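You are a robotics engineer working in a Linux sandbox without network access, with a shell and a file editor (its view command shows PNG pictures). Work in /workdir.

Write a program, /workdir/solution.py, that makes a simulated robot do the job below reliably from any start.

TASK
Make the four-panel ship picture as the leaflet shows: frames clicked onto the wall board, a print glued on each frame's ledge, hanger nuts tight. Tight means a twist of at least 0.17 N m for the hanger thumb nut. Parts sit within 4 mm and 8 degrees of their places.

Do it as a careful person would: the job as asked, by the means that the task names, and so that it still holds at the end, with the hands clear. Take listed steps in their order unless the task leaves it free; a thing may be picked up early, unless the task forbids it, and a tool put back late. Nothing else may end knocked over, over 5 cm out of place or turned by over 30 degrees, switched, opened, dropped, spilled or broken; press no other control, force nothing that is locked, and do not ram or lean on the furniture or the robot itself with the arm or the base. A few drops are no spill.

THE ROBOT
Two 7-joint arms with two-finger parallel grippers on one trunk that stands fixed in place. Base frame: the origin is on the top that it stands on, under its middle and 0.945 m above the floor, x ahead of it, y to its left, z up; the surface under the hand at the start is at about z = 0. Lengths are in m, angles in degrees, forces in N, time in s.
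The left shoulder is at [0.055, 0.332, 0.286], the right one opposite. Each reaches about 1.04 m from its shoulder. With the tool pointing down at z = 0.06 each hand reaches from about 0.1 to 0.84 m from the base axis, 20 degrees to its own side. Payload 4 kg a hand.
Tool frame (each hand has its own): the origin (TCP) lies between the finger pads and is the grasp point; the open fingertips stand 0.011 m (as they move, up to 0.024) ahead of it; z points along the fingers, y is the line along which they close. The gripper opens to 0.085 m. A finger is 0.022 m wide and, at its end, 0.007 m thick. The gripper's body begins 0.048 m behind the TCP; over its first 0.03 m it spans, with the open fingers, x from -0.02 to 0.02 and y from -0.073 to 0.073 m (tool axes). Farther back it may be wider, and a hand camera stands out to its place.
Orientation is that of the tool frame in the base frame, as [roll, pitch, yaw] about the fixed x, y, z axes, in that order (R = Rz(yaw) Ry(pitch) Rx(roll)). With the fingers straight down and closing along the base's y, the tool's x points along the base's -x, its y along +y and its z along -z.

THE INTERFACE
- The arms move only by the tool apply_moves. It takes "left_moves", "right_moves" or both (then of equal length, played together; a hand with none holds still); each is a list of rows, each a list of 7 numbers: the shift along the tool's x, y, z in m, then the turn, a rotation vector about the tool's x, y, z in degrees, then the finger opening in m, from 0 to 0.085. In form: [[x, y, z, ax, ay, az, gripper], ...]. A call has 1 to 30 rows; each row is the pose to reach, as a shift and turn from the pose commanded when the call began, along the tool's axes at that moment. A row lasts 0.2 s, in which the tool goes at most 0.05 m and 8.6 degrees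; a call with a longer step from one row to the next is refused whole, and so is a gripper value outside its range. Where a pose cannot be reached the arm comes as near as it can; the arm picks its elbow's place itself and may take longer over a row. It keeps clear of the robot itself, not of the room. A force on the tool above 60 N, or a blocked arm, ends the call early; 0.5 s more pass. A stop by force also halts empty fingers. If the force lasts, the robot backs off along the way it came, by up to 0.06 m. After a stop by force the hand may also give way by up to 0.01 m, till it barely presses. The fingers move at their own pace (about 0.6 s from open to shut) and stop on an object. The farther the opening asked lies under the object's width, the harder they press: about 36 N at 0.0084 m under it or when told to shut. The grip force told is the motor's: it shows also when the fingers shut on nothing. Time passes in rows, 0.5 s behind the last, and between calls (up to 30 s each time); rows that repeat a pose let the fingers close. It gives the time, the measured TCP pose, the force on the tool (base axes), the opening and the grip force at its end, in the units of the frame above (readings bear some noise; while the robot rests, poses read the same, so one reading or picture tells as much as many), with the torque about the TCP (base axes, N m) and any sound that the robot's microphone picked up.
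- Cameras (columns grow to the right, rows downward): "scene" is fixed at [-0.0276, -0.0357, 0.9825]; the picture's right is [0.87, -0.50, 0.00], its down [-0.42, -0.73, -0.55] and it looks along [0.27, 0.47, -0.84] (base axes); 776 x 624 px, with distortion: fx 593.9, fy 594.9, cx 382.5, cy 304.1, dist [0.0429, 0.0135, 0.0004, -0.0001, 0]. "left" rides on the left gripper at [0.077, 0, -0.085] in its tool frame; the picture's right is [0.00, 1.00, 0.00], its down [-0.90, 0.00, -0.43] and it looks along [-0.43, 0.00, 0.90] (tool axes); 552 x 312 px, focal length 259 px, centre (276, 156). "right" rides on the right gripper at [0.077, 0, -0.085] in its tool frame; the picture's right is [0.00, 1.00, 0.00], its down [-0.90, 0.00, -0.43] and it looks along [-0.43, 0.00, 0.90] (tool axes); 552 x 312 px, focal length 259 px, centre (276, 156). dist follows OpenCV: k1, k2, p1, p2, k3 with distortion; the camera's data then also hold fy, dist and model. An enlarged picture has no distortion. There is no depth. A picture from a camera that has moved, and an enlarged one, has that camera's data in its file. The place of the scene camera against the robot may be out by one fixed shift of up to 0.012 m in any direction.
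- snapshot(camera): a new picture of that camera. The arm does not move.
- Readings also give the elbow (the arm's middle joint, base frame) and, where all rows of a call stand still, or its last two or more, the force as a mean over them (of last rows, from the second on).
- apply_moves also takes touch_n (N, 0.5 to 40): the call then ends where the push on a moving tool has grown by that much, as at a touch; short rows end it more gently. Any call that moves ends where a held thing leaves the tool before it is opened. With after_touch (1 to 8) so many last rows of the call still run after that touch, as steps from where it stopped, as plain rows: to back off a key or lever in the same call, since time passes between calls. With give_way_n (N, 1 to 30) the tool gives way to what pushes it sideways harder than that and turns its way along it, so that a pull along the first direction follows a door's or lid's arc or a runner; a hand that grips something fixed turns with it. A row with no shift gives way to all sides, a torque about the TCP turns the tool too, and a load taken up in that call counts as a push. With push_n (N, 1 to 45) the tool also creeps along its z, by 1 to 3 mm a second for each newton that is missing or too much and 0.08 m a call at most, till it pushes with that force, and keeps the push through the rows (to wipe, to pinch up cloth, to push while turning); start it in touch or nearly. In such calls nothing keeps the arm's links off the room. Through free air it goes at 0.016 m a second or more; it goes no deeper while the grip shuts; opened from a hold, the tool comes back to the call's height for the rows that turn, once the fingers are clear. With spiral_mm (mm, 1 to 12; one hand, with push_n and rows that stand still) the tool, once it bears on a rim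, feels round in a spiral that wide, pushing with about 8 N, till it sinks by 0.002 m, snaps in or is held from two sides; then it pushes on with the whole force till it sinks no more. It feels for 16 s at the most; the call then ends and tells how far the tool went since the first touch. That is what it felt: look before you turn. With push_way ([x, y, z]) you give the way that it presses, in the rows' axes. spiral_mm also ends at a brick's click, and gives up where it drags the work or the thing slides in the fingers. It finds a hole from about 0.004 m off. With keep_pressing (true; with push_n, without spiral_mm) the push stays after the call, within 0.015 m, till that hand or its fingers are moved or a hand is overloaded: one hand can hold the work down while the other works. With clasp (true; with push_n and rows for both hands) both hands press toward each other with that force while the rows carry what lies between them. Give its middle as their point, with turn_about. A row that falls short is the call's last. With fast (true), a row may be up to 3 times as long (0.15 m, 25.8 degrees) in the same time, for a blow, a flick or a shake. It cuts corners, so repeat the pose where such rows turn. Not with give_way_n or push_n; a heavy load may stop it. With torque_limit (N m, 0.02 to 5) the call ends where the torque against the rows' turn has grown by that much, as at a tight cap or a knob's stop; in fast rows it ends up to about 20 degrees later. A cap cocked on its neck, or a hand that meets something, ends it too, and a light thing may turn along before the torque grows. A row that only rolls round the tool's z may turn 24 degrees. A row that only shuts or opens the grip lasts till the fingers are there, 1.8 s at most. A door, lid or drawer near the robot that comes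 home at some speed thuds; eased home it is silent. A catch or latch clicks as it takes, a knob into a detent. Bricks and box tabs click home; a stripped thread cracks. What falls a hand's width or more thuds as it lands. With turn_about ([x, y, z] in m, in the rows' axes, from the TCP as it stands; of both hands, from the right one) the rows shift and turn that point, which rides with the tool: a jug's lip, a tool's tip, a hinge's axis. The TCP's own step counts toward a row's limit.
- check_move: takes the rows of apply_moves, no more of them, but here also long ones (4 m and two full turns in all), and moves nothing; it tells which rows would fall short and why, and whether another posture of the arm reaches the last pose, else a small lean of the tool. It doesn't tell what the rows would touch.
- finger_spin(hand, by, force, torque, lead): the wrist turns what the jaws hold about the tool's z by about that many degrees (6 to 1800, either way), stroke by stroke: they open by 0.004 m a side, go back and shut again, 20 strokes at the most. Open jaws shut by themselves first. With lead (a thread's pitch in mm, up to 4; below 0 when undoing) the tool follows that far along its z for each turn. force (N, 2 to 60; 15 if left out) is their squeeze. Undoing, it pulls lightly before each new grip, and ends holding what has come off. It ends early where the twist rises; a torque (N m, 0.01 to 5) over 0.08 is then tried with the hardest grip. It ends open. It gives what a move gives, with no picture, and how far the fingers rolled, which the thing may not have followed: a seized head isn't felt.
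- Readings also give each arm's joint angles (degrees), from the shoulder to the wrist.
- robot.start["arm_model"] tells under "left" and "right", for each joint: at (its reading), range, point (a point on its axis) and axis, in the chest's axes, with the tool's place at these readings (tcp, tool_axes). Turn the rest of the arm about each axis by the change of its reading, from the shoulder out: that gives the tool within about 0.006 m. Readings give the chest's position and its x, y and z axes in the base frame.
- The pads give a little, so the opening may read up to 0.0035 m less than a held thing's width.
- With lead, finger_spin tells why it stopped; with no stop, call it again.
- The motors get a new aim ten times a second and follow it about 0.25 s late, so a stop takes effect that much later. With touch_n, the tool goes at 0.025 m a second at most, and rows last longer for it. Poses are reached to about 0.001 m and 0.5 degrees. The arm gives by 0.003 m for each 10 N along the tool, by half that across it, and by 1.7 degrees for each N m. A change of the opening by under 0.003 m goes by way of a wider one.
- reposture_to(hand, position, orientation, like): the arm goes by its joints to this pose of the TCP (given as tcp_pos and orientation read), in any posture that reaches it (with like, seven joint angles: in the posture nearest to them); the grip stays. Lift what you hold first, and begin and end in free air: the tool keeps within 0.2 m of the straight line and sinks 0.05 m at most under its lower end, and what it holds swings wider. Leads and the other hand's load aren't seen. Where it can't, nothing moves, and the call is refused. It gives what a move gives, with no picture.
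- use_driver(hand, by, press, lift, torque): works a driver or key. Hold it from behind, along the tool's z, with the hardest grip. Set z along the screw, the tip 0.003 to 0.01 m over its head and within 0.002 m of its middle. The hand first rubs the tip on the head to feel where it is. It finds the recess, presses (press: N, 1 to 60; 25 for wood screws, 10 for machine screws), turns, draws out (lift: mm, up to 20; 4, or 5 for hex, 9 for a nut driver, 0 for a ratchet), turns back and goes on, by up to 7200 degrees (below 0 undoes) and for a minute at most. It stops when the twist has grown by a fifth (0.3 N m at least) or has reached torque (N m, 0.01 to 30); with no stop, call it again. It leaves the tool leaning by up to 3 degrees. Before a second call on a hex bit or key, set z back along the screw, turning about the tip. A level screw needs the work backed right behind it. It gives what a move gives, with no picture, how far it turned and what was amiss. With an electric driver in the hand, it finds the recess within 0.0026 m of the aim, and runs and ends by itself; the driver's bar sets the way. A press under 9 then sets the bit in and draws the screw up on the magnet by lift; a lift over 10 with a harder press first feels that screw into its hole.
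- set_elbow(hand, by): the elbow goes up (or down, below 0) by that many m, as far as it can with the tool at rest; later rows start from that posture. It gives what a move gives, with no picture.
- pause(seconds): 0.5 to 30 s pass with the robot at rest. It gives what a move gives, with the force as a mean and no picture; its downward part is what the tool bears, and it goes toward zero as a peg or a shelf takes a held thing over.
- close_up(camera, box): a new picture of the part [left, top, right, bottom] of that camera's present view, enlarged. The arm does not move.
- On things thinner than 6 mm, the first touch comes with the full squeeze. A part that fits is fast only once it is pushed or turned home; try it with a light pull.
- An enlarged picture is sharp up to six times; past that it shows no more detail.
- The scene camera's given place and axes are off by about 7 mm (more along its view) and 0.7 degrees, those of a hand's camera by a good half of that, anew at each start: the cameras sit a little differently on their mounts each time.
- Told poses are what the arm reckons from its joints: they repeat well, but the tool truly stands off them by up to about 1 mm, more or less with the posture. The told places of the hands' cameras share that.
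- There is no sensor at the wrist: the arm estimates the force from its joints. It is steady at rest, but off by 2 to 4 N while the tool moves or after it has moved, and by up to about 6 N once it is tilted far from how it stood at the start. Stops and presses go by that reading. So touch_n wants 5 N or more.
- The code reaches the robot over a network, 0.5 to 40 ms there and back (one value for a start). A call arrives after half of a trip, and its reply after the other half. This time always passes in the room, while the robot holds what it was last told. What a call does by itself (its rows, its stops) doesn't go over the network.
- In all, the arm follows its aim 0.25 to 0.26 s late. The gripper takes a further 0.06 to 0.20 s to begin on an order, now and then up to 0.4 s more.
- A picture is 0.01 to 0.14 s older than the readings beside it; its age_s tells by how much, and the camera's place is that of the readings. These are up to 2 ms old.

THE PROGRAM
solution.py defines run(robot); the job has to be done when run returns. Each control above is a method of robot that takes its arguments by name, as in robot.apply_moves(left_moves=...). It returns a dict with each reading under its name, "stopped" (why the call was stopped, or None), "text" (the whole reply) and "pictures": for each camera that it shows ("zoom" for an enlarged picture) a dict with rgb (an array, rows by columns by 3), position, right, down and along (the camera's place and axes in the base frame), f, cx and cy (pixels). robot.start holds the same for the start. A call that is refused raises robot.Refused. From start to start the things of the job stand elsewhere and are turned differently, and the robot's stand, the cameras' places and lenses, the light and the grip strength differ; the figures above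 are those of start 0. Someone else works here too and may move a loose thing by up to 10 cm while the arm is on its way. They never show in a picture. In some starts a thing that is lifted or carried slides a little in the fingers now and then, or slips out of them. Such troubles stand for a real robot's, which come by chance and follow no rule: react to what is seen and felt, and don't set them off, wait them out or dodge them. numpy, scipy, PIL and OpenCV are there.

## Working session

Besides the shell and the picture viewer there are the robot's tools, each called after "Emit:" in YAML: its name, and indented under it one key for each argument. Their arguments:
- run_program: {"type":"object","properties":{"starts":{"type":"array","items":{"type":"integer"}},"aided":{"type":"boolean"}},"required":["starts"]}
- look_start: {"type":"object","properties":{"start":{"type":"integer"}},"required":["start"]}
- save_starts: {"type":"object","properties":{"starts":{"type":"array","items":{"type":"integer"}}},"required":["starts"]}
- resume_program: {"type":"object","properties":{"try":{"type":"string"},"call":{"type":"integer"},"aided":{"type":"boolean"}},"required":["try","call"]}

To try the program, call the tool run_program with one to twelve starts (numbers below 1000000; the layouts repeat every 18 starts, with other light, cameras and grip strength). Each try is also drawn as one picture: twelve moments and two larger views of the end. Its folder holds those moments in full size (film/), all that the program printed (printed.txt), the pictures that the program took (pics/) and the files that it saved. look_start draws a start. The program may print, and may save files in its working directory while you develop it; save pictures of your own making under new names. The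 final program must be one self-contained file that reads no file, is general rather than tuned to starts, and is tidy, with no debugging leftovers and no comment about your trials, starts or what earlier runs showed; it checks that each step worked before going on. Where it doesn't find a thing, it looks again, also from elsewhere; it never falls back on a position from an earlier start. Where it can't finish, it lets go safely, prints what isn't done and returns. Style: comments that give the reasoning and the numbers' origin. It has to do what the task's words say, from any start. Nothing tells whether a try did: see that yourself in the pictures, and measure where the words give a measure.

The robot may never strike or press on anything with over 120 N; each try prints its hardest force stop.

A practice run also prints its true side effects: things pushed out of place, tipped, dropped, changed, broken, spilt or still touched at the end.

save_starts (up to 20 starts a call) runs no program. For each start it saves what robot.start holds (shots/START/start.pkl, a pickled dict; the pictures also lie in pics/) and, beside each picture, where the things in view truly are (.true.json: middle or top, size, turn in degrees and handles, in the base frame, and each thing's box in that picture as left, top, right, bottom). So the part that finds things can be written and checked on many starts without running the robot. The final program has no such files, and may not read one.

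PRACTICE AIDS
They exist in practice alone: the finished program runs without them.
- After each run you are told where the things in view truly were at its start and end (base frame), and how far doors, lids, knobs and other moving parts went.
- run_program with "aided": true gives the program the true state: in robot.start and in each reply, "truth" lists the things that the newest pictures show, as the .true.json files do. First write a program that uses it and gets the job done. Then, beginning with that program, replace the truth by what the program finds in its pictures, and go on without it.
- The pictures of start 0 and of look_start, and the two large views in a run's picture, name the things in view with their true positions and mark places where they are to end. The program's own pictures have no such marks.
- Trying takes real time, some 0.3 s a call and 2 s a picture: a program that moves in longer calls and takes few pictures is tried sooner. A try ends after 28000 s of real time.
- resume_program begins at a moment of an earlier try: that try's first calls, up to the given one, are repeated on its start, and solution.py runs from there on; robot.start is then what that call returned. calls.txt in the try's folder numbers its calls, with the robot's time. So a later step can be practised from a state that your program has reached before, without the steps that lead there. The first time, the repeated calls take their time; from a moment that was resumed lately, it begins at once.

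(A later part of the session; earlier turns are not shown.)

```bash
cd /workdir; for r in 198 206; do grep -a "EXPERIMENT\|TRUTH" runs/042_start$r/log.txt | cut -c1-420; done; cat dev/x42.py
```

```text
    ~EXPERIMENT lifted 2
   TRUTH [('rock print', [0.301, 0.633, 0.034], -90.0, 0), ('bow print', [0.301, 0.545, 0.034], -90.0, 0), ('stern print', [0.301, 0.455, 0.113], -90.0, 0), ('wave print', [0.3, 0.367, 0.034], -90.0, 0)]
   TRUTH [('small box frame', [0.3, 0.545, 0.025], -90.0, 0), ('small box frame', [0.3, 0.367, 0.025], 90.0, 0), ('small box frame', [0.3, 0.634, 0.025], -90.0, 0), ('small box frame', [0.301, 0.456, 0.105], 90.0, 0)]
   TRUTH [('wall board', [0.318, 0.5, 0.015], -90.0, 0)]
   TRUTH [('rock print', [0.301, 0.633, 0.034], -90.0, 0), ('bow print', [0.301, 0.545, 0.034], -90.0, 0), ('stern print', [0.301, 0.455, 0.113], -90.0, 0), ('wave print', [0.3, 0.367, 0.034], -90.0, 0)]
   TRUTH [('small box frame', [0.3, 0.545, 0.025], -90.0, 0), ('small box frame', [0.3, 0.367, 0.025], 90.0, 0), ('small box frame', [0.3, 0.634, 0.025], -90.0, 0), ('small box frame', [0.301, 0.456, 0.105], 90.0, 0)]
   TRUTH [('wall board', [0.318, 0.5, 0.015], -90.0, 0)]
    ~EXPERIMENT cost 9.702155927720403 False
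    ~EXPERIMENT turned over 2 50.100072966031036
   TRUTH [('rock print', [0.301, 0.633, 0.034], -90.0, 0), ('bow print', [0.301, 0.545, 0.034], -90.0, 0), ('stern print', [0.24, 0.7, 0.504], -135.0, 118), ('wave print', [0.3, 0.367, 0.034], -90.0, 0)]
   TRUTH [('small box frame', [0.3, 0.545, 0.025], -90.0, 0), ('small box frame', [0.3, 0.367, 0.025], 90.0, 0), ('small box frame', [0.3, 0.634, 0.025], -90.0, 0), ('small box frame', [0.236, 0.706, 0.508], 45.0, 118)]
   TRUTH [('wall board', [0.318, 0.5, 0.015], -90.0, 0)]
   TRUTH [('rock print', [0.301, 0.633, 0.034], -90.0, 0), ('bow print', [0.301, 0.545, 0.034], -90.0, 0), ('stern print', [0.24, 0.7, 0.504], -135.0, 118), ('wave print', [0.3, 0.367, 0.034], -90.0, 0)]
   TRUTH [('small box frame', [0.3, 0.545, 0.025], -90.0, 0), ('small box frame', [0.3, 0.367, 0.025], 90.0, 0), ('small box frame', [0.3, 0.634, 0.025], -90.0, 0), ('small box frame', [0.236, 0.706, 0.508], 45.0, 118)]
   TRUTH [('wall board', [0.318, 0.5, 0.015], -90.0, 0)]
    ~EXPERIMENT lifted 1
   TRUTH [('rock print', [0.3, 0.633, 0.034], -90.0, 0), ('bow print', [0.301, 0.546, 0.113], -90.0, 0), ('stern print', [0.3, 0.455, 0.034], -90.0, 0), ('wave print', [0.3, 0.366, 0.034], -90.0, 0)]
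   TRUTH [('small box frame', [0.3, 0.545, 0.104], -90.0, 0), ('small box frame', [0.3, 0.366, 0.025], 90.0, 0), ('small box frame', [0.3, 0.633, 0.025], -90.0, 0), ('small box frame', [0.3, 0.455, 0.025], 90.0, 0)]
   TRUTH [('wall board', [0.318, 0.5, 0.015], -90.0, 0)]
   TRUTH [('rock print', [0.3, 0.633, 0.034], -90.0, 0), ('bow print', [0.301, 0.546, 0.113], -90.0, 0), ('stern print', [0.3, 0.455, 0.034], -90.0, 0), ('wave print', [0.3, 0.366, 0.034], -90.0, 0)]
   TRUTH [('small box frame', [0.3, 0.545, 0.104], -90.0, 0), ('small box frame', [0.3, 0.366, 0.025], 90.0, 0), ('small box frame', [0.3, 0.633, 0.025], -90.0, 0), ('small box frame', [0.3, 0.455, 0.025], 90.0, 0)]
   TRUTH [('wall board', [0.318, 0.5, 0.015], -90.0, 0)]
    ~EXPERIMENT cost 10.179836085124629 False
    ~EXPERIMENT turned over 1 49.89999999999999
   TRUTH [('rock print', [0.3, 0.633, 0.034], -90.0, 0), ('bow print', [0.249, 0.707, 0.656], -180.0, 130), ('stern print', [0.3, 0.455, 0.034], -90.0, 0), ('wave print', [0.3, 0.366, 0.034], -90.0, 0)]
   TRUTH [('small box frame', [0.249, 0.713, 0.662], -180.0, 130), ('small box frame', [0.3, 0.366, 0.025], 90.0, 0), ('small box frame', [0.3, 0.633, 0.025], -90.0, 0), ('small box frame', [0.3, 0.455, 0.025], 90.0, 0)]
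   TRUTH [('wall board', [0.318, 0.5, 0.015], -90.0, 0)]
   TRUTH [('rock print', [0.3, 0.633, 0.034], -90.0, 0), ('bow print', [0.249, 0.707, 0.656], -180.0, 130), ('stern print', [0.3, 0.455, 0.034], -90.0, 0), ('wave print', [0.3, 0.366, 0.034], -90.0, 0)]
   TRUTH [('small box frame', [0.249, 0.713, 0.662], -180.0, 130), ('small box frame', [0.3, 0.366, 0.025], 90.0, 0), ('small box frame', [0.3, 0.633, 0.025], -90.0, 0), ('small box frame', [0.3, 0.455, 0.025], 90.0, 0)]
   TRUTH [('wall board', [0.318, 0.5, 0.015], -90.0, 0)]
    ~EXPERIMENT lifted 3
   TRUTH [('rock print', [0.3, 0.633, 0.034], -90.0, 0), ('bow print', [0.3, 0.544, 0.035], -90.0, 0), ('stern print', [0.299, 0.454, 0.034], -90.0, 0), ('wave print', [0.299, 0.366, 0.113], -90.0, 0)]
   TRUTH [('small box frame', [0.299, 0.544, 0.026], -90.0, 0), ('small box frame', [0.299, 0.366, 0.105], 90.0, 0), ('small box frame', [0.3, 0.633, 0.025], -90.0, 0), ('small box frame', [0.299, 0.455, 0.025], 90.0, 0)]
   TRUTH [('wall board', [0.317, 0.499, 0.015], -90.0, 0)]
   TRUTH [('rock print', [0.3, 0.633, 0.034], -90.0, 0), ('bow print', [0.3, 0.544, 0.035], -90.0, 0), ('stern print', [0.299, 0.454, 0.034], -90.0, 0), ('wave print', [0.299, 0.366, 0.113], -90.0, 0)]
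   TRUTH [('small box frame', [0.299, 0.544, 0.026], -90.0, 0), ('small box frame', [0.299, 0.366, 0.105], 90.0, 0), ('small box frame', [0.3, 0.633, 0.025], -90.0, 0), ('small box frame', [0.299, 0.455, 0.025], 90.0, 0)]
   TRUTH [('wall board', [0.317, 0.499, 0.015], -90.0, 0)]
    ~EXPERIMENT cost 9.685955927720405 False
    ~EXPERIMENT turned over 3 49.90007348512667
   TRUTH [('rock print', [0.3, 0.633, 0.034], -90.0, 0), ('bow print', [0.3, 0.544, 0.035], -90.0, 0), ('stern print', [0.299, 0.454, 0.034], -90.0, 0), ('wave print', [0.241, 0.7, 0.505], -135.0, 118)]
   TRUTH [('small box frame', [0.299, 0.544, 0.026], -90.0, 0), ('small box frame', [0.236, 0.706, 0.509], 45.0, 118), ('small box frame', [0.3, 0.633, 0.025], -90.0, 0), ('small box frame', [0.299, 0.455, 0.025], 90.0, 0)]
   TRUTH [('wall board', [0.317, 0.499, 0.015], -90.0, 0)]
   TRUTH [('rock print', [0.3, 0.633, 0.034], -90.0, 0), ('bow print', [0.3, 0.544, 0.035], -90.0, 0), ('stern print', [0.299, 0.454, 0.034], -90.0, 0), ('wave print', [0.241, 0.7, 0.505], -135.0, 118)]
   TRUTH [('small box frame', [0.299, 0.544, 0.026], -90.0, 0), ('small box frame', [0.236, 0.706, 0.509], 45.0, 118), ('small box frame', [0.3, 0.633, 0.025], -90.0, 0), ('small box frame', [0.299, 0.455, 0.025], 90.0, 0)]
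   TRUTH [('wall board', [0.317, 0.499, 0.015], -90.0, 0)]
    ~EXPERIMENT lifted 0
   TRUTH [('rock print', [0.3, 0.634, 0.113], -90.0, 0), ('bow print', [0.3, 0.546, 0.034], -90.0, 0), ('stern print', [0.299, 0.456, 0.034], -90.0, 0), ('wave print', [0.298, 0.368, 0.034], -90.0, 0)]
   TRUTH [('small box frame', [0.299, 0.546, 0.025], -90.0, 0), ('small box frame', [0.298, 0.368, 0.025], 90.0, 0), ('small box frame', [0.299, 0.634, 0.105], -90.0, 0), ('small box frame', [0.298, 0.457, 0.025], 90.0, 0)]
   TRUTH [('wall board', [0.317, 0.501, 0.015], -90.0, 0)]
   TRUTH [('rock print', [0.3, 0.634, 0.113], -90.0, 0), ('bow print', [0.3, 0.546, 0.034], -90.0, 0), ('stern print', [0.299, 0.456, 0.034], -90.0, 0), ('wave print', [0.298, 0.368, 0.034], -90.0, 0)]
   TRUTH [('small box frame', [0.299, 0.546, 0.025], -90.0, 0), ('small box frame', [0.298, 0.368, 0.025], 90.0, 0), ('small box frame', [0.299, 0.634, 0.105], -90.0, 0), ('small box frame', [0.298, 0.457, 0.025], 90.0, 0)]
   TRUTH [('wall board', [0.317, 0.501, 0.015], -90.0, 0)]
    ~EXPERIMENT cost 10.608909353441467 False
    ~EXPERIMENT turned over 0 49.90066136193968
   TRUTH [('rock print', [0.243, 0.698, 0.506], -135.0, 130), ('bow print', [0.3, 0.546, 0.034], -90.0, 0), ('stern print', [0.299, 0.456, 0.034], -90.0, 0), ('wave print', [0.298, 0.368, 0.034], -90.0, 0)]
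   TRUTH [('small box frame', [0.299, 0.546, 0.025], -90.0, 0), ('small box frame', [0.298, 0.368, 0.025], 90.0, 0), ('small box frame', [0.238, 0.703, 0.512], -135.0, 130), ('small box frame', [0.298, 0.457, 0.025], 90.0, 0)]
   TRUTH [('wall board', [0.317, 0.501, 0.015], -90.0, 0)]
   TRUTH [('rock print', [0.243, 0.698, 0.506], -135.0, 130), ('bow print', [0.3, 0.546, 0.034], -90.0, 0), ('stern print', [0.299, 0.456, 0.034], -90.0, 0), ('wave print', [0.298, 0.368, 0.034], -90.0, 0)]
   TRUTH [('small box frame', [0.299, 0.546, 0.025], -90.0, 0), ('small box frame', [0.298, 0.368, 0.025], 90.0, 0), ('small box frame', [0.238, 0.703, 0.512], -135.0, 130), ('small box frame', [0.298, 0.457, 0.025], 90.0, 0)]
   TRUTH [('wall board', [0.317, 0.501, 0.015], -90.0, 0)]
    ~EXPERIMENT failed 0 Traceback (most recent call last):
   TRUTH [('rock print', [0.279, 0.642, 0.041], -95.0, 7), ('bow print', [0.3, 0.546, 0.034], -90.0, 0), ('stern print', [0.299, 0.456, 0.034], -90.0, 0), ('wave print', [0.298, 0.368, 0.034], -90.0, 0)]
   TRUTH [('small box frame', [0.299, 0.546, 0.025], -90.0, 0), ('small box frame', [0.298, 0.368, 0.025], 90.0, 0), ('small box frame', [0.279, 0.641, 0.032], -95.0, 7), ('small box frame', [0.298, 0.457, 0.025], 90.0, 0)]
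   TRUTH [('wall board', [0.317, 0.501, 0.015], -90.0, 0)]
   TRUTH [('rock print', [0.279, 0.642, 0.041], -95.0, 7), ('bow print', [0.3, 0.546, 0.034], -90.0, 0), ('stern print', [0.299, 0.456, 0.034], -90.0, 0), ('wave print', [0.298, 0.368, 0.034], -90.0, 0)]
   TRUTH [('small box frame', [0.299, 0.546, 0.025], -90.0, 0), ('small box frame', [0.298, 0.368, 0.025], 90.0, 0), ('small box frame', [0.279, 0.641, 0.032], -95.0, 7), ('small box frame', [0.298, 0.457, 0.025], 90.0, 0)]
   TRUTH [('wall board', [0.317, 0.501, 0.015], -90.0, 0)]
   TRUTH [('rock print', [0.279, 0.642, 0.041], -95.0, 7), ('bow print', [0.3, 0.546, 0.034], -90.0, 0), ('stern print', [0.299, 0.456, 0.034], -90.0, 0), ('wave print', [0.298, 0.368, 0.034], -90.0, 0)]
   TRUTH [('small box frame', [0.299, 0.546, 0.025], -90.0, 0), ('small box frame', [0.298, 0.368, 0.025], 90.0, 0), ('small box frame', [0.279, 0.641, 0.032], -95.0, 7), ('small box frame', [0.298, 0.457, 0.025], 90.0, 0)]
   TRUTH [('wall board', [0.317, 0.501, 0.015], -90.0, 0)]
   TRUTH [('rock print', [0.279, 0.642, 0.041], -95.0, 7), ('bow print', [0.3, 0.546, 0.034], -90.0, 0), ('stern print', [0.299, 0.456, 0.034], -90.0, 0), ('wave print', [0.298, 0.368, 0.034], -90.0, 0)]
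   TRUTH [('small box frame', [0.299, 0.546, 0.025], -90.0, 0), ('small box frame', [0.298, 0.368, 0.025], 90.0, 0), ('small box frame', [0.279, 0.641, 0.032], -95.0, 7), ('small box frame', [0.298, 0.457, 0.025], 90.0, 0)]
   TRUTH [('wall board', [0.317, 0.501, 0.015], -90.0, 0)]
    ~EXPERIMENT lifted 2
   TRUTH [('rock print', [0.25, 0.584, 0.034], -90.0, 0), ('bow print', [0.249, 0.496, 0.034], -90.0, 0), ('stern print', [0.249, 0.407, 0.113], -90.0, 0), ('wave print', [0.249, 0.317, 0.034], -90.0, 0)]
   TRUTH [('small box frame', [0.25, 0.584, 0.025], -91.0, 0), ('small box frame', [0.249, 0.317, 0.025], -90.0, 0), ('small box frame', [0.25, 0.495, 0.025], -90.0, 0), ('small box frame', [0.249, 0.406, 0.105], 90.0, 0)]
   TRUTH [('wall board', [0.268, 0.451, 0.015], -90.0, 0)]
   TRUTH [('rock print', [0.25, 0.584, 0.034], -90.0, 0), ('bow print', [0.249, 0.496, 0.034], -90.0, 0), ('stern print', [0.249, 0.407, 0.113], -90.0, 0), ('wave print', [0.249, 0.317, 0.034], -90.0, 0)]
   TRUTH [('small box frame', [0.25, 0.584, 0.025], -91.0, 0), ('small box frame', [0.249, 0.317, 0.025], -90.0, 0), ('small box frame', [0.25, 0.495, 0.025], -90.0, 0), ('small box frame', [0.249, 0.406, 0.105], 90.0, 0)]
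   TRUTH [('wall board', [0.268, 0.451, 0.015], -90.0, 0)]
    ~EXPERIMENT cost 11.09777648285221 False
    ~EXPERIMENT turned over 2 49.80029498257298
   TRUTH [('rock print', [0.25, 0.584, 0.034], -90.0, 0), ('bow print', [0.249, 0.496, 0.034], -90.0, 0), ('stern print', [0.243, 0.654, 0.507], -135.0, 118), ('wave print', [0.249, 0.317, 0.034], -90.0, 0)]
   TRUTH [('small box frame', [0.25, 0.584, 0.025], -91.0, 0), ('small box frame', [0.249, 0.317, 0.025], -90.0, 0), ('small box frame', [0.25, 0.495, 0.025], -90.0, 0), ('small box frame', [0.237, 0.659, 0.511], 45.0, 118)]
   TRUTH [('wall board', [0.268, 0.451, 0.015], -90.0, 0)]
   TRUTH [('rock print', [0.25, 0.584, 0.034], -90.0, 0), ('bow print', [0.249, 0.496, 0.034], -90.0, 0), ('stern print', [0.243, 0.654, 0.507], -135.0, 118), ('wave print', [0.249, 0.317, 0.034], -90.0, 0)]
   TRUTH [('small box frame', [0.25, 0.584, 0.025], -91.0, 0), ('small box frame', [0.249, 0.317, 0.025], -90.0, 0), ('small box frame', [0.25, 0.495, 0.025], -90.0, 0), ('small box frame', [0.237, 0.659, 0.511], 45.0, 118)]
   TRUTH [('wall board', [0.268, 0.451, 0.015], -90.0, 0)]
    ~EXPERIMENT lifted 1
   TRUTH [('rock print', [0.25, 0.584, 0.034], -90.0, 0), ('bow print', [0.25, 0.495, 0.114], -90.0, 0), ('stern print', [0.251, 0.406, 0.034], -89.0, 0), ('wave print', [0.251, 0.317, 0.034], -90.0, 0)]
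   TRUTH [('small box frame', [0.25, 0.584, 0.025], -90.0, 0), ('small box frame', [0.251, 0.317, 0.025], -90.0, 0), ('small box frame', [0.251, 0.495, 0.105], -90.0, 0), ('small box frame', [0.251, 0.406, 0.025], 90.0, 0)]
   TRUTH [('wall board', [0.268, 0.45, 0.015], -90.0, 0)]
   TRUTH [('rock print', [0.25, 0.584, 0.034], -90.0, 0), ('bow print', [0.25, 0.495, 0.114], -90.0, 0), ('stern print', [0.251, 0.406, 0.034], -89.0, 0), ('wave print', [0.251, 0.317, 0.034], -90.0, 0)]
   TRUTH [('small box frame', [0.25, 0.584, 0.025], -90.0, 0), ('small box frame', [0.251, 0.317, 0.025], -90.0, 0), ('small box frame', [0.251, 0.495, 0.105], -90.0, 0), ('small box frame', [0.251, 0.406, 0.025], 90.0, 0)]
   TRUTH [('wall board', [0.268, 0.45, 0.015], -90.0, 0)]
    ~EXPERIMENT cost 10.73477648285221 False
    ~EXPERIMENT turned over 1 50.00065902262338
   TRUTH [('rock print', [0.25, 0.584, 0.034], -90.0, 0), ('bow print', [0.243, 0.653, 0.507], -135.0, 118), ('stern print', [0.251, 0.406, 0.034], -89.0, 0), ('wave print', [0.251, 0.317, 0.034], -90.0, 0)]
   TRUTH [('small box frame', [0.25, 0.584, 0.025], -90.0, 0), ('small box frame', [0.251, 0.317, 0.025], -90.0, 0), ('small box frame', [0.237, 0.659, 0.51], -135.0, 118), ('small box frame', [0.251, 0.406, 0.025], 90.0, 0)]
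   TRUTH [('wall board', [0.268, 0.45, 0.015], -90.0, 0)]
   TRUTH [('rock print', [0.25, 0.584, 0.034], -90.0, 0), ('bow print', [0.243, 0.653, 0.507], -135.0, 118), ('stern print', [0.251, 0.406, 0.034], -89.0, 0), ('wave print', [0.251, 0.317, 0.034], -90.0, 0)]
   TRUTH [('small box frame', [0.25, 0.584, 0.025], -90.0, 0), ('small box frame', [0.251, 0.317, 0.025], -90.0, 0), ('small box frame', [0.237, 0.659, 0.51], -135.0, 118), ('small box frame', [0.251, 0.406, 0.025], 90.0, 0)]
   TRUTH [('wall board', [0.268, 0.45, 0.015], -90.0, 0)]
    ~EXPERIMENT lifted 3
   TRUTH [('rock print', [0.25, 0.58, 0.034], -90.0, 0), ('bow print', [0.249, 0.492, 0.034], -90.0, 0), ('stern print', [0.25, 0.403, 0.034], -89.0, 0), ('wave print', [0.251, 0.317, 0.114], -90.0, 0)]
   TRUTH [('small box frame', [0.25, 0.58, 0.025], -90.0, 0), ('small box frame', [0.251, 0.317, 0.105], -90.0, 0), ('small box frame', [0.25, 0.491, 0.025], -90.0, 0), ('small box frame', [0.25, 0.402, 0.025], 90.0, 0)]
   TRUTH [('wall board', [0.268, 0.447, 0.015], -90.0, 0)]
   TRUTH [('rock print', [0.25, 0.58, 0.034], -90.0, 0), ('bow print', [0.249, 0.492, 0.034], -90.0, 0), ('stern print', [0.25, 0.403, 0.034], -89.0, 0), ('wave print', [0.251, 0.317, 0.114], -90.0, 0)]
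   TRUTH [('small box frame', [0.25, 0.58, 0.025], -90.0, 0), ('small box frame', [0.251, 0.317, 0.105], -90.0, 0), ('small box frame', [0.25, 0.491, 0.025], -90.0, 0), ('small box frame', [0.25, 0.402, 0.025], 90.0, 0)]
   TRUTH [('wall board', [0.268, 0.447, 0.015], -90.0, 0)]
    ~EXPERIMENT cost 6.688215883140073 False
    ~EXPERIMENT failed 3 Traceback (most recent call last):
    _h=arm.held; arm.travel(j[c.argmin()]); arm.robot.pause(seconds=3); log('    ~EXPERIMENT turned over',k,tilt_of(arm.pose)); seen(job,arm)
   TRUTH [('rock print', [0.25, 0.58, 0.034], -90.0, 0), ('bow print', [0.249, 0.492, 0.034], -90.0, 0), ('stern print', [0.25, 0.403, 0.034], -89.0, 0), ('wave print', [0.276, 0.305, 0.04], -96.0, 6)]
   TRUTH [('small box frame', [0.25, 0.58, 0.025], -90.0, 0), ('small box frame', [0.276, 0.306, 0.032], -96.0, 6), ('small box frame', [0.25, 0.491, 0.025], -90.0, 0), ('small box frame', [0.25, 0.402, 0.025], 90.0, 0)]
   TRUTH [('wall board', [0.268, 0.447, 0.015], -90.0, 0)]
   TRUTH [('rock print', [0.25, 0.58, 0.034], -90.0, 0), ('bow print', [0.249, 0.492, 0.034], -90.0, 0), ('stern print', [0.25, 0.403, 0.034], -89.0, 0), ('wave print', [0.276, 0.305, 0.04], -96.0, 6)]
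   TRUTH [('small box frame', [0.25, 0.58, 0.025], -90.0, 0), ('small box frame', [0.276, 0.306, 0.032], -96.0, 6), ('small box frame', [0.25, 0.491, 0.025], -90.0, 0), ('small box frame', [0.25, 0.402, 0.025], 90.0, 0)]
   TRUTH [('wall board', [0.268, 0.447, 0.015], -90.0, 0)]
   TRUTH [('rock print', [0.25, 0.58, 0.034], -90.0, 0), ('bow print', [0.249, 0.492, 0.034], -90.0, 0), ('stern print', [0.25, 0.403, 0.034], -89.0, 0), ('wave print', [0.276, 0.305, 0.04], -96.0, 6)]
   TRUTH [('small box frame', [0.25, 0.58, 0.025], -90.0, 0), ('small box frame', [0.276, 0.306, 0.032], -96.0, 6), ('small box frame', [0.25, 0.491, 0.025], -90.0, 0), ('small box frame', [0.25, 0.402, 0.025], 90.0, 0)]
   TRUTH [('wall board', [0.268, 0.447, 0.015], -90.0, 0)]
   TRUTH [('rock print', [0.25, 0.58, 0.034], -90.0, 0), ('bow print', [0.249, 0.492, 0.034], -90.0, 0), ('stern print', [0.25, 0.403, 0.034], -89.0, 0), ('wave print', [0.276, 0.305, 0.04], -96.0, 6)]
   TRUTH [('small box frame', [0.25, 0.58, 0.025], -90.0, 0), ('small box frame', [0.276, 0.306, 0.032], -96.0, 6), ('small box frame', [0.25, 0.491, 0.025], -90.0, 0), ('small box frame', [0.25, 0.402, 0.025], 90.0, 0)]
   TRUTH [('wall board', [0.268, 0.447, 0.015], -90.0, 0)]

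_cwd=os.getcwd(); _S=int(_cwd.split('start')[-1]) if 'start' in _cwd else -1
if _S in(198,206):   # are the prints really stuck?  turn the frames over
    def seen(job,arm):
        arm.robot.snapshot(camera=arm.side); tr(arm.robot,' print'); tr(arm.robot,'box frame'); tr(arm.robot,'wall board')
        arm.robot.snapshot(camera='scene'); tr(arm.robot,' print'); tr(arm.robot,'box frame'); tr(arm.robot,'wall board')
    def HOOK(job,i):
        if i!=13: return
        report(job); job.arms[0].robot.pause(seconds=20)
        for k in(2,1,3,0):
            try:
                x=SLOTS[k]; fr=job.parts[FRAME,x]; job.see_board(); fr.kind=FRAME
                job.room.things=[t for t in job.room.things if t is not job.parts[PRINT,x]]
                grip=GRIPS[FRAME][0]; tools=fr.pose@grip.poses
                P=[]
                for arm in job.arms:
                    c,j=arm.postures(np.stack([LIFT@tools,tools],1),.082,skip=[job.board,*job.fitted,arm.other]); c+=grip.costs; P.append((c.min(),arm,tools[c.argmin()],j[c.argmin()]))
                c,arm,tool,j=min(P,key=lambda p:p[0]); arm.other.park(); arm.grip(.082); arm.travel(j); arm.creep(shift(z=.004)@tool); arm.grip(0)
                arm.line(shift(z=.08)@arm.aim,step=.004,rest=3); log('    ~EXPERIMENT lifted',k); seen(job,arm)
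                b=truths(arm.robot,'wall board'); whole=bool(b) and b[0]['centre'][2]>.04
                th=job.board if whole else fr; arm.held=Thing(th.kind,inverse(tool)@th.pose); arm.hold=grip
                T=np.array([shift(px,job.scout.middle+py,z)@turn('z',bb)@turn('y',t)@turn('z',r) for px in(.1,.25) for py in(-.2,0,.2) for z in(.5,.65) for bb in range(0,360,45) for t in(35,50) for r in range(0,360,90)])
                c,j=arm.postures(T[:,None],.073,arm.load,skip=[arm.other]); back=arm.joints.copy(); log('    ~EXPERIMENT cost',c.min(),whole)
                _h=arm.held; arm.travel(j[c.argmin()]); arm.robot.pause(seconds=3); log('    ~EXPERIMENT turned over',k,tilt_of(arm.pose)); seen(job,arm)
                if whole: break
                arm.travel(back); arm.creep(shift(z=-.1)@arm.aim,8); arm.held=None; arm.grip(.082); arm.back_off()
            except Exception as e:
                log('    ~EXPERIMENT failed',k,traceback.format_exc()); 
                for a in job.arms: seen(job,a)
                break
        return True
```

```bash
cd /workdir; for r in 036 037 038 039 040 041 042; do echo -n "$r: "; cat runs/${r}_start*/log.txt | grep -a "~on board" | grep -ao "('\(rock\|bow\|stern\|wave\)', [^)]*)" | awk -F', ' '{c[$4]++} END{for(k in c) printf "%s:%d ",k,c[k]; print ""}'; done; grep -a "feel high" runs/04[012]_start*/log.txt | awk '$4>1.9{print $1}' | uniq -c; grep -a -B3 "~pick rock" runs/042_start210/log.txt | cut -c1-200
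```

```text
036: 34:16 
037: 34:31 35:1 36:4 
038: 34:32 36:2 
039: 34:25 36:3 
040: 34:62 35:1 36:39 38:1 39:1 41:1 43:2 45:1 48:1 49:1 
041: 34:39 35:1 36:83 39:2 
042: 34:46 36:1 
      2 runs/040_start0/log.txt:
     16 runs/040_start175/log.txt:
     16 runs/040_start182/log.txt:
      2 runs/040_start54/log.txt:
      2 runs/040_start55/log.txt:
     56 runs/041_start0/log.txt:
      1 runs/041_start176/log.txt:
     56 runs/041_start185/log.txt:
     12 runs/041_start54/log.txt:
     24 runs/041_start55/log.txt:
     13 runs/042_start210/log.txt:
  #244 r t=549 repost dq=1  p=[181.2, 41.6, 103.5] f=[1.2, 0.4, -0.2] w=70.4 gf=0.1 tz=0.17 q=[73, 28, 1, 114, -1, 39, -65] 
  #245 close_up right
    ~board_by_mark frame n=272 share=0.87/0.63 d=[-0.0, 0.1, 1.0] r=[-0.1, -0.4, -0.0] | vs truth [-0.6, -2.2, 1.0] yaw 0.0 tilt 0/0
    ~pick rock print at [0.452, -0.42, 0.02] right cost 14 tilt 0 final True
```

```bash
cd /workdir; cat src/50_scout.py; cat dev/dbg2.py | head -120
```

```text
# ---------------------------------------------------------------- finding things

SIGHT = shift(0.077, 0, -0.085) @ turn("y", -15.5)  # a line of sight that passes well over the fingertips
SUPPORTS = np.array([0, 0.01, 0.014, 0.018, 0.036])  # bench, hanger rest, board, print rest, frames on the board
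SURE = 0.55  # share of its edges by which a thing counts as seen; wrong fits stay under a half
CLEAR = 0.7  # the same for the board, whose long edges also fit when it is shifted
# A thing that has fallen may lean on another, and a nut may stand on edge. A fit makes up for 8 degrees or so.
TILTS = {FRAME: (10, 22), PRINT: (10, 22), HANGER: (18, 36), NUT: (20, 40, 65, 90),
         PRINT_BACK: (10, 22), BOTTLE: (15, 30)}
CAP = 0.031  # from the bottle's middle to that of its cap
PRINTS = ["rock print", "bow print", "stern print", "wave print"]  # the leaflet's row, studs on top


class Scout:
    """Keeps the room's picture of the bench true, by the hand cameras."""

    def __init__(self, room):
        self.room = room
        self.middle = 0.0  # of the job, along the bench
        self.sheet = []  # the leaflet, once it is seen: it hides things and shows pictures of others
        self.extent = []  # where the job's things were first seen
        self.lost = []  # things that were looked for in vain
        self.tints = {arm: [] for arm in room.arms}

    def look(self, point, distance, arms=None, bearings=None, lean=0, shun=()):
        """Takes a camera to see the point from about that far, but not from the places to shun.

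        Gives its arm and bearing.
        """
        bearings = range(0, 360, 30) if bearings is None else bearings
        choices = list(itertools.product((distance, 0.7 * distance + 0.11), bearings, range(-30, 31, 15)))
        sights = np.array([shift(*point) @ turn("z", b) @ turn("y", t) @ shift(z=d) for d, b, t in choices])
        line = point + np.linspace(0.3, 1, 8)[:, None, None] * (sights[:, :3, 3] - point)
        tall = [t for t in self.room.things if gap(t.pose, shift(*point)) < 0.02]
        hidden = (self.room.distance(line, tall) < 0.005).any(0) & (self.room.leaflet is not None)
        extra = [5 * (d != distance) + 0.4 * abs(t - lean) for d, _, t in choices] + 30 * hidden
        for place in shun:
            extra += 25 * (np.cos(np.radians(22)) * norm(sights[:, :3, 3] - point) * norm(place - point)
                           < (sights[:, :3, 3] - point) @ (place - point)) * (norm(place - point) < 1.5 * distance)
        options = []
        for arm in arms or [arm for arm in self.room.arms if arm.held is None]:
            cost, joints = arm.postures((sights @ DOWN @ inverse(SIGHT))[:, None], arm.opening, skip=[arm.other])
            cost += extra + arm.other.cost_of_parking
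            options.append((cost.min(), arm, joints[cost.argmin()], choices[cost.argmin()][1]))
        cost, arm, joints, bearing = min(options, key=lambda option: option[0])
        if not np.isfinite(cost):
            raise Trouble("no camera gets a view of (%.2f, %.2f)" % (point[0], point[1]))
        arm.other.park()
        arm.travel(joints)
        return arm, bearing

    def overview(self, x, y, arms=None, bearings=(90, 270)):
        """A wide view in a list, or none if the place is out of reach. Its long side runs across the bench."""
        try:
            arm, _ = self.look(np.array([x, y, 0]), 0.5, arms, bearings)
        except Trouble:
            return []
        view = arm.picture()
        self.tints[arm].append(view.bench_colour())
        arm.tint = np.median(self.tints[arm], 0)
        return [view]

    def sweep(self, x, offsets):
        return [view for offset in offsets for view in self.overview(x, self.middle + offset)]

    def find(self, kind, views, masks, count):
        """The things of a kind that the views show most clearly, none of them in or behind the masks."""
        seen, found = [], []
        for view in views:
            for contrast, pose in view.candidates(kind, masks + self.sheet)[:count + 2]:
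                _, pose, share, _ = view.locate(Thing(kind, pose), pose, 0.004, SLIDING)
                if contrast * share > 0.3:
                    seen.append((contrast * share, view, pose))
        for _, view, pose in sorted(seen, key=lambda s: -s[0]):
            same = [t for t in found if to_box(pose[:3, 3], t.pose, 1.6 * t.size) <= 0]
            if not same:
                found.append(Thing(kind, pose))
                found[-1].identify(view)
            elif gap(same[0].pose, pose) < 0.01:
                same[0].identify(view)
        return found[:count]

    def find_leaflet(self, views, board):
        """The leaflet stands behind the board. Its foot gives the distance, its sides the rest."""
        strips = [(contrast, pose) for view in views for contrast, pose in view.candidates(LEAFLET_FOOT, [board])
                  if 0.05 < pose[0, 3] - board.pose[0, 3] < 0.3 and abs(pose[1, 3] - board.pose[1, 3]) < 0.15
                  and abs(wrap(yaw_of(pose), 180)) < 15]
        if not strips:
            return
        pose = max(strips, key=lambda strip: strip[0])[1]
        foot = flat(*pose[:3, 3] * [1, 1, 0], wrap(yaw_of(pose), 180))
        foot = foot @ shift(-0.015, carry(inverse(foot), board.pose[:3, 3])[1])
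        # Few views show both sides, so all are added up: in 3 mm steps along the sheet, how much of an edge runs up it.
        along, up = np.meshgrid(np.arange(-110, 111) * 0.003, np.linspace(-0.14, 0.14, 29))
        points = carry(foot @ LEAN, np.dstack([up, along, 0 * up]))
        shown = np.array([view.shows(points) for view in views])
        bright = np.log([view.colours(points)[2] for view in views])
        # The sheet is whiter than what shows beside it.
        rise = (np.tanh(np.gradient(bright, axis=2) / 0.05) * shown).sum((0, 1)) / (shown.sum((0, 1)) + 10)
        rise = ndimage.gaussian_filter1d(rise, 1)
        foot = foot @ shift(0, along[0, 70 + (rise[:-140] - rise[140:]).argmax()])
        self.room.leaflet, self.sheet = foot, [Thing(LEAFLET, foot @ LEAN)]

    def take_stock(self, views):
        """Lists all things anew, the large ones first: the smaller are not looked for in these."""
        things = self.find(BOARD, views, [], 1)
        if not things:
            raise Trouble("the wall board is not to be seen")
        self.find_leaflet(views, things[0])
        for kind, count in ((PRINT, 4), (FRAME, 4), (BOTTLE, 1), (HANGER, 2), (NUT, 2)):
            things += self.find(kind, views, things, count)
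        things += [Thing(PRINT_REST, t.pose @ shift(z=-0.0165)) for t in things if t.kind is PRINT]
        things += self.find(HANGER_REST, views, [t for t in things if t.kind is not HANGER], 1)
        self.room.things = things

    def calibrate(self, arm):
        """Finds how the camera truly sits, from views of the large things from near and far, all round."""
        large = [t for t in self.room.things if t.kind in (BOARD, PRINT, FRAME)]
        target = min(large, key=lambda t: norm(t.pose[:3, 3] - arm.chain.foot) - 0.25 * (t.kind is BOARD))
        views, used = self.overview(*target.pose[:2, 3], [arm], None), []
        for distance, lean in ((0.3, -15), (0.2, 0), (0.26, 15), (0.2, -15)):
            fresh = [b for b in range(0, 360, 30) if all(abs(wrap(b - u)) > 50 for u in used)]
            try:
                used.append(self.look(target.pose[:3, 3], distance, [arm], fresh, lean)[1])
                views.append(arm.picture())
            except Trouble:
                continue
        self.fit_mount(arm, views, large)
        return views[:1]

    @staticmethod
    def fit_mount(arm, views, large):
        """Unknown are the mount, off by some 5 mm and half a degree, and the things, which lie level."""
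        for reach in (0.016, 0.006, 0.003):
            groups = []
            for thing in large:
                enough = 150 if thing.kind is not PRINT else 70  # points: half of its edges
                shown = [v for v in views if len(v.edges(thing.kind, thing.pose, ())[0]) > enough]
                fits = [v.match(thing.kind, thing.pose, reach) for v in shown]
                matches = [fit.matches[0] for fit in fits if fit.share > 0.65 and gap(fit.pose, thing.pose) < 1.5 * reach]
                if len(matches) > 2:
                    groups.append((thing, matches))
            if not groups:
                raise Trouble("the %s camera could not be calibrated" % arm.side)
            spread = np.array([[0.005] * 3 + [0.28] * 3] + [[0.01, 0.01, 0.0007, 0.1, 0.1, 5]] * len(groups))

            def errors(steps):
                mount, *moves = (nudge(step) for step in steps.reshape(-1, 6) * spread)
                return np.concatenate([steps] + [match.errors(thing.pose @ move, mount)
                                                 for (thing, matches), move in zip(groups, moves) for match in matches])

            steps = least_squares(errors, np.zeros(spread.size), loss="soft_l1", ftol=1e-4).x.reshape(-1, 6) * spread
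            arm.mount = nudge(steps[0])
            for (thing, _), step in zip(groups, steps[1:]):
                thing.pose = thing.pose @ nudge(step * (SLIDING > 0))

    def survey(self, scene):
        """Looks the bench over. The scene camera is aimed at the job, which tells where to begin."""
        self.middle = (scene["position"] - scene["along"] * scene["position"][2] / scene["along"][2])[1]
        views = []
        for offset in (0, -0.3, 0.3):
            views += self.overview(0.27, self.middle + offset)
            boards = self.find(BOARD, views, [], 1)
            if boards:
                self.middle = boards[0].pose[1, 3]
                break
        # The arms go no lower till the bottle is known: it alone stands high enough to be knocked.
        for x, offsets in ((0.27, (0.22, 0.44, -0.22, -0.44)), (0.38, (-0.33, 0, 0.33)), (0.16, (0.33, 0, -0.33))):
            views += self.sweep(x, offsets)
            self.take_stock(views)
            if any(thing.kind is BOTTLE for thing in self.room.things):
                break
        for arm in sorted(self.room.arms, key=lambda arm: -np.abs(arm.joints - arm.home).max()):
            views += self.calibrate(arm)
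        self.take_stock(views)
        self.extent = [thing.pose for thing in self.room.things]

    @staticmethod
    def settle(thing, matches, pose):
        """A thing that seems nearly level and at the height of a support lies on it; sight is less exact.

        It is good to 3 mm in height, but glare can double that: the support that the thing had is preferred.
        """
        off = np.abs(SUPPORTS - max(pose[2, 3] - thing.size[2] / 2, 0)) - 0.003 * (np.abs(SUPPORTS - thing.foot) < 0.001)
        if off.min() < 0.003 and tilt_of(pose) < (3.5 if thing.kind.radius > 0.05 else 6 if len(matches) > 1 else 9):
            return adjust(matches, flat(*pose[:2, 3], SUPPORTS[off.argmin()] + thing.size[2] / 2, yaw_of(pose)), SLIDING)
        return pose

    def close_view(self, thing, shun):
        arm, _ = self.look(thing.pose[:3, 3], max(0.2, 1.9 * thing.kind.radius), shun=shun)
        return arm.picture(thing.kind, thing.pose)

    def fit(self, thing, view, pose, reach, freedom):
        """A Fit in one view; it is worth the less if other things hide more than half of the edges there."""
        fit = view.locate(thing, pose, reach, freedom, self.room.over(thing, pose))
        shown = sum(len(match.points) for match in fit.matches)
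        part = min(2 * shown / max(len(view.edges(thing.kind, fit.pose, ())[0]), 1), 1)
        return fit._replace(share=fit.share * part, merit=fit.merit * part)

    @staticmethod
    def stances(thing, view, tilts, supports):
        """Poses that the thing may have where the view shows it, tilted any way, its lowest corner on a support."""
        middle, kind = thing.pose[:3, 3], thing.kind
        lies = shift(*-middle) @ (thing.pose if kind is BOTTLE else level(thing.pose))
        for tilt, support, half_turn in itertools.product(tilts, supports, (0, 180) if kind is HANGER else (0,)):
            for bearing in range(0, 360, 45) if tilt else (0,):
                pose = turn("z", bearing) @ turn("x", tilt) @ turn("z", half_turn - bearing) @ lies
                rise = support - carry(pose, kind.points)[:, 2].min() - middle[2]
                yield shift(*middle + (view.eye - middle) * rise / (view.eye - middle)[2]) @ pose

    def cross_check(self, thing, views, pose):
        """The Fit in two views at once, where a wrong height or tilt cannot hold."""
        for reach, freedom in ((0.008, LOOSE), (0.002, LOOSE), (0.001, RESTING / 5)):
            fits = [self.fit(thing, view, pose, reach, freedom) for view in views]
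            matches = [match for fit in fits for match in fit.matches]
            pose = adjust(matches, pose, LOOSE)
        return Fit(matches, pose, min(fit.share for fit in fits), sum(fit.merit for fit in fits))

    def inspect(self, thing):
        """Whether a close look finds the thing near its last place, however it lies; takes its pose if so.

        Unless it clearly lies level at the height that it had, it takes a second look from aside.
        """
        try:
            view = self.close_view(thing, thing.eyes[-2:] if thing.doubtful else ())
            thing.eyes.append(view.eye)
            level_on = [thing.foot] if thing.traceable else [thing.foot, *SUPPORTS[np.abs(SUPPORTS - thing.foot) > 0.003]]
            fits = [self.fit(thing, view, pose, 0.01, RESTING) for pose in self.stances(thing, view, [0], level_on)]
            fit = best_of(fits)
            if fit.share > 0.35 and not thing.traceable and (fit.share < CLEAR or abs(fit.pose - thing.pose)[2, 3] > 0.002):
                if fit.share < 0.85 and thing.kind in TILTS:
                    leaning = self.stances(Thing(thing.kind, fit.pose), view, TILTS[thing.kind], (0.004, 0.022))
                    fits += [self.fit(thing, view, pose, 0.008, LOOSE) for pose in leaning]
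                views = [view, self.close_view(Thing(thing.kind, fit.pose), [view.eye])]
                fits.sort(key=lambda fit: -fit.merit)
                fit = best_of(self.cross_check(thing, views, fit.pose) for fit in fits[:5] if fit.matches)
        except Trouble:
            return False
        if fit.share < SURE or not -0.005 < fit.pose[2, 3] - thing.kind.rise(fit.pose) < 0.06:
            return False
        thing.pose, thing.doubtful = self.settle(thing, fit.matches, fit.pose), False
        thing.identify(view, 3)
        thing.learn(view)
        return True

    @staticmethod
    def bottle_at(view, pose):
        """Fit of the bottle whose cap shows where it would at that pose: it may stand, or lie any way round."""
        sight = carry(pose, [0, 0, CAP]) - view.eye
        cap = view.eye + sight * (0.035 - view.eye[2]) / sight[2]  # between lying on the bench and on the frames
        lying = shift(*cap) @ turn("z", range(0, 360, 10)) @ turn("y", 90) @ shift(z=-CAP)
        return best_of(view.locate(Thing(BOTTLE, each), each, 0.01) for each in [pose, *lying])

    def hints(self, view, thing, others):
        """(kind, pose) wherever the view may show the thing.

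        It may have come to lie on other things, so only those that look like it are left out.
        """
        kind = PRINT if thing.kind is PRINT_BACK else thing.kind
        colour = printed if kind is BOTTLE else kind.colour
        poses = [pose for _, pose in view.candidates(kind, [t for t in others if t.kind.colour is colour] + self.sheet)]
        if kind is BOTTLE:
            poses = [fit.pose for fit in (self.bottle_at(view, pose) for pose in poses[:3]) if fit.share > 0.4]
        hints = [(kind, pose) for pose in poses[:3]]
        # A print's back is as brown as the board and the rests; it is told where a good part of it juts out.
        for _, pose in view.candidates(PRINT_BACK, self.sheet) if kind is PRINT else ():
            outline = carry(pose, PRINT.points)
            out = np.min([to_box(outline, t.pose, t.size * [1, 1, 10]) for t in others if t.kind.colour is wooden], 0)
            if gap(pose, thing.pose) < 0.25 and (out > 0.015).mean() > 0.25:
                hints.append((PRINT_BACK, pose))
        return hints

    def seek(self, thing):
        """Makes sure of a thing's place; one that is not there is looked for nearby, then all over.

        Tells whether it was found. If not, it keeps its last pose and counts as lost.
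        """
        self.lost = [t for t in self.lost if t is not thing]
        others = [t for t in self.room.things if t is not thing]
        self.room.things, last, tried = others + [thing], (thing.kind, thing.pose), []
        if self.inspect(thing):
            return True
        places = [(*thing.pose[:2, 3], bearings) for bearings in (None, (0, 180))]
        places += sorted(((x, self.middle + y, (90, 270)) for x in (0.36, 0.17) for y in np.linspace(-0.55, 0.55, 6)),
                         key=lambda place: gap(shift(*place[:2]), thing.pose))
        for x, y, bearings in places:
            for view in self.overview(x, y, None, bearings):
                for kind, pose in self.hints(view, thing, others):
                    if sum(gap(pose, each) < 0.015 for each in tried) < 2:
                        tried.append(pose)
                        thing.kind, thing.pose = kind, pose
                        if self.inspect(thing):
                            return True
                        thing.kind, thing.pose = last
        self.room.things = others
        self.lost.append(thing)
        return False

# ---- job debugging: logs, state for resuming
import traceback
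RESUME=None
class Enough(BaseException): pass
MAXCALLS=1300; MAXPRINT=14; _np=[0]
def print(*a):
    log('PRINT',*a); _np[0]+=1
    if _np[0]>MAXPRINT: raise Enough()
    if sys.exc_info()[0] not in(None,Trouble): log(traceback.format_exc())
KINDS=dict(BOARD=BOARD,FRAME=FRAME,PRINT=PRINT,HANGER=HANGER,NUT=NUT,BOTTLE=BOTTLE,HANGER_REST=HANGER_REST,PRINT_REST=PRINT_REST,LEAFLET=LEAFLET,PRINT_BACK=PRINT_BACK,STUD=STUD,MOUNTED_FRAME=MOUNTED_FRAME)
class Pk(pickle.Pickler):
    def persistent_id(s,o):
        if isinstance(o,Kind): return next((k for k,v in KINDS.items() if v is o),None) or ('framed',[float(l[0][:,0].mean()) for l in o.loops[9:]])
        if isinstance(o,Spy): return 'robot'
        if isinstance(o,type) and o.__name__ in('Job','Arm','Room','Scout','Thing','Chain','Grip') and o is globals()[o.__name__]: return o.__name__
class Un(pickle.Unpickler):
    def persistent_load(s,k): return framed(k[1]) if type(k) is tuple else s.robot if k=='robot' else KINDS.get(k) or globals()[k]
import sys,types
def _reg():
    m=sys.modules.setdefault(Job.__module__,types.ModuleType(Job.__module__))
    for k in('Job','Arm','Room','Scout','Thing','Chain','Grip'): setattr(m,k,globals()[k])
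def nearest(robot,name,p):
    c=[u for u in robot.truth or [] if 'size' in u and name.split()[-1] in u['name'] and ('rest' in u['name'])==('rest' in name) and ('print' not in name or u['name']==name)]
    return min(c,key=lambda u:norm(np.array(u['centre'])-p[:3,3]),default=None)
_match=View.match
def _m(self,kind,pose,reach,*a,**k):
    r=_match(self,kind,pose,reach,*a,**k); f=sys._getframe(1).f_code.co_name
    if f=='locate': f=sys._getframe(2).f_code.co_name
    if f not in('find','calibrate','fit_mount','<listcomp>','find_leaflet','fit') or f=='<listcomp>' and sys._getframe(2).f_code.co_name!='fit_mount':
        d=inverse(pose)@r[1]; s=f'    ~{f} {kind.name} n={len(r[0][0].points)} share={r[2]:.2f}/{r[3]:.2f} d={np.round(d[:3,3]*1e3,1).tolist()} r={np.round(rotvec_of(d),1).tolist()}'
        u=nearest(self.arm.robot,kind.name if kind is not PRINT else ' print',r[1]) if kind is not PRINT else min([u for u in self.arm.robot.truth or [] if u['name'].endswith(' print')],key=lambda u:norm(np.array(u['centre'])-r[1][:3,3]),default=None)
        if u: s+=f" | vs truth {np.round((r[1][:3,3]-u['centre'])*1e3,1).tolist()} yaw {wrap(yaw_of(r[1])-u['yaw'],kind.period):.1f} tilt {tilt_of(r[1]):.0f}/{u['tilt']}"
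        log(s)
    return r
View.match=_m
_tu=Arm.true_up
def _t(self,pose):
    e=lambda: (np.round((self.pose-pose)[:3,3]*1e3,1).tolist(),np.round(rotvec_of(inverse(pose)@self.pose),1).tolist())
    a=e(); _tu(self,pose); log('    ~true_up',a,'->',e())
Arm.true_up=_t
_pick=Mover.pick
def _p(self,thing,plan):
    if plan.arm: log(f'    ~pick {thing.name} at {np.round(thing.pose[:3,3],3).tolist()} {plan.arm.side} cost {plan.cost:.0f} tilt {180-tilt_of(plan.pose):.0f} final {plan.grip.final}')
    return _pick(self,thing,plan)
Mover.pick=_p
_feel=Job.feel
def _f(self,*a):
    r=_feel(self,*a); log('    ~feel high %.1f'%(r[1]*1e3)); return r
Job.feel=_f
def report(job):
    robot=job.arms[0].robot; robot.snapshot(camera='scene'); b=[u for u in robot.truth or [] if u['name']=='wall board']
    if not b: return
    B=inverse(flat(*b[0]['centre'][:2],0,b[0]['yaw']))
    log('    ~on board:',[(u['name'].split()[-2][:5],*np.round(carry(B,u['centre'])*1e3).astype(int).tolist(),round(wrap(u['yaw']-b[0]['yaw'])),u['tilt']) for u in robot.truth if 'tilt' in u and u is not b[0] and (np.abs(carry(B,u['centre'])[:2])<[.185,.11]).all()])
_ins=Scout.inspect
def _i(self,thing):
    p=thing.pose; r=_ins(self,thing); rb=self.room.arms[0].robot; s=f'    ~inspect {thing.name} from {np.round(p[:3,3]*1e3).astype(int).tolist()} {r}'
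    u=nearest(rb,thing.name,thing.pose)
    if u: s+=f" | vs truth {np.round((thing.pose[:3,3]-u['centre'])*1e3,1).tolist()} yaw {wrap(yaw_of(thing.pose)-u['yaw'],thing.kind.period):.1f} tilt {tilt_of(thing.pose):.0f}/{u['tilt']}"
    log(s); return r
Scout.inspect=_i
_seek=Scout.seek; _miss=[0]
def _sk(self,thing):
    log('    ~seek',thing.name,np.round(thing.pose[:3,3],3).tolist()); r=_seek(self,thing)
    if not r:
        log('PRINT (lost %s)'%thing.name); _miss[0]+=1
        if _miss[0]>2: raise Enough()
    return r
Scout.seek=_sk
def run(robot):
  try:
    _reg(); spy=Spy(robot)
    if RESUME:
        u=Un(open(RESUME,'rb')); u.robot=spy; job,i,spy.n,start=u.load(); spy.start=start
    else: job,i=Job(spy),0
    steps=job.steps()
    while i<len(steps):
        Pk(open('state%02d_call%d.pkl'%(i,spy.n),'wb')).dump((job,i,spy.n,spy.start))
        log('STEP',i,steps[i][0],'call',spy.n,'t',round(spy.last.get('time_s',0)))
        if 'SKIP' in globals() and i in SKIP: i+=1; continue
        if 'HOOK' in globals() and HOOK(job,i): return
        if 'SKIP' in globals() and i in SKIP: i+=1; continue
        if not job.attempt(*steps[i]): log('FAILED'); break
        if i==0:
            for t in job.room.things:
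                if t.kind is not PRINT_REST and spy.alltruth: log('    ~'+cmp(spy,t))
            json.dump([u for u in spy.alltruth.values() if 'yaw' in u],open('truth.json','w'))
        i+=1
    job.attempt('clear',job.clear_hands); report(job); log('END',i,len(steps))
  except Enough: log('ENOUGH')
  except Exception: log(traceback.format_exc())
def cmp(robot,t):
    c=[u for u in robot.alltruth.values() if 'size' in u and (t.name.split()[-1] in u['name'])and('rest' in u['name'])==('rest' in t.name) and (t.kind is not PRINT or u['name']==t.name)]
    if not c: return f'{t.name} ? {t.pose[:3,3]}'
    u=min(c,key=lambda u:norm(np.array(u['centre'][:2])-t.pose[:2,3]))
    return f"{t.name}: d={np.round((t.pose[:3,3]-u['centre'])*1e3,1).tolist()} yaw {wrap(yaw_of(t.pose)-u['yaw'],360 if t.kind is PRINT else t.kind.period):.1f} tilt {tilt_of(t.pose):.0f}/{u['tilt']}"
```

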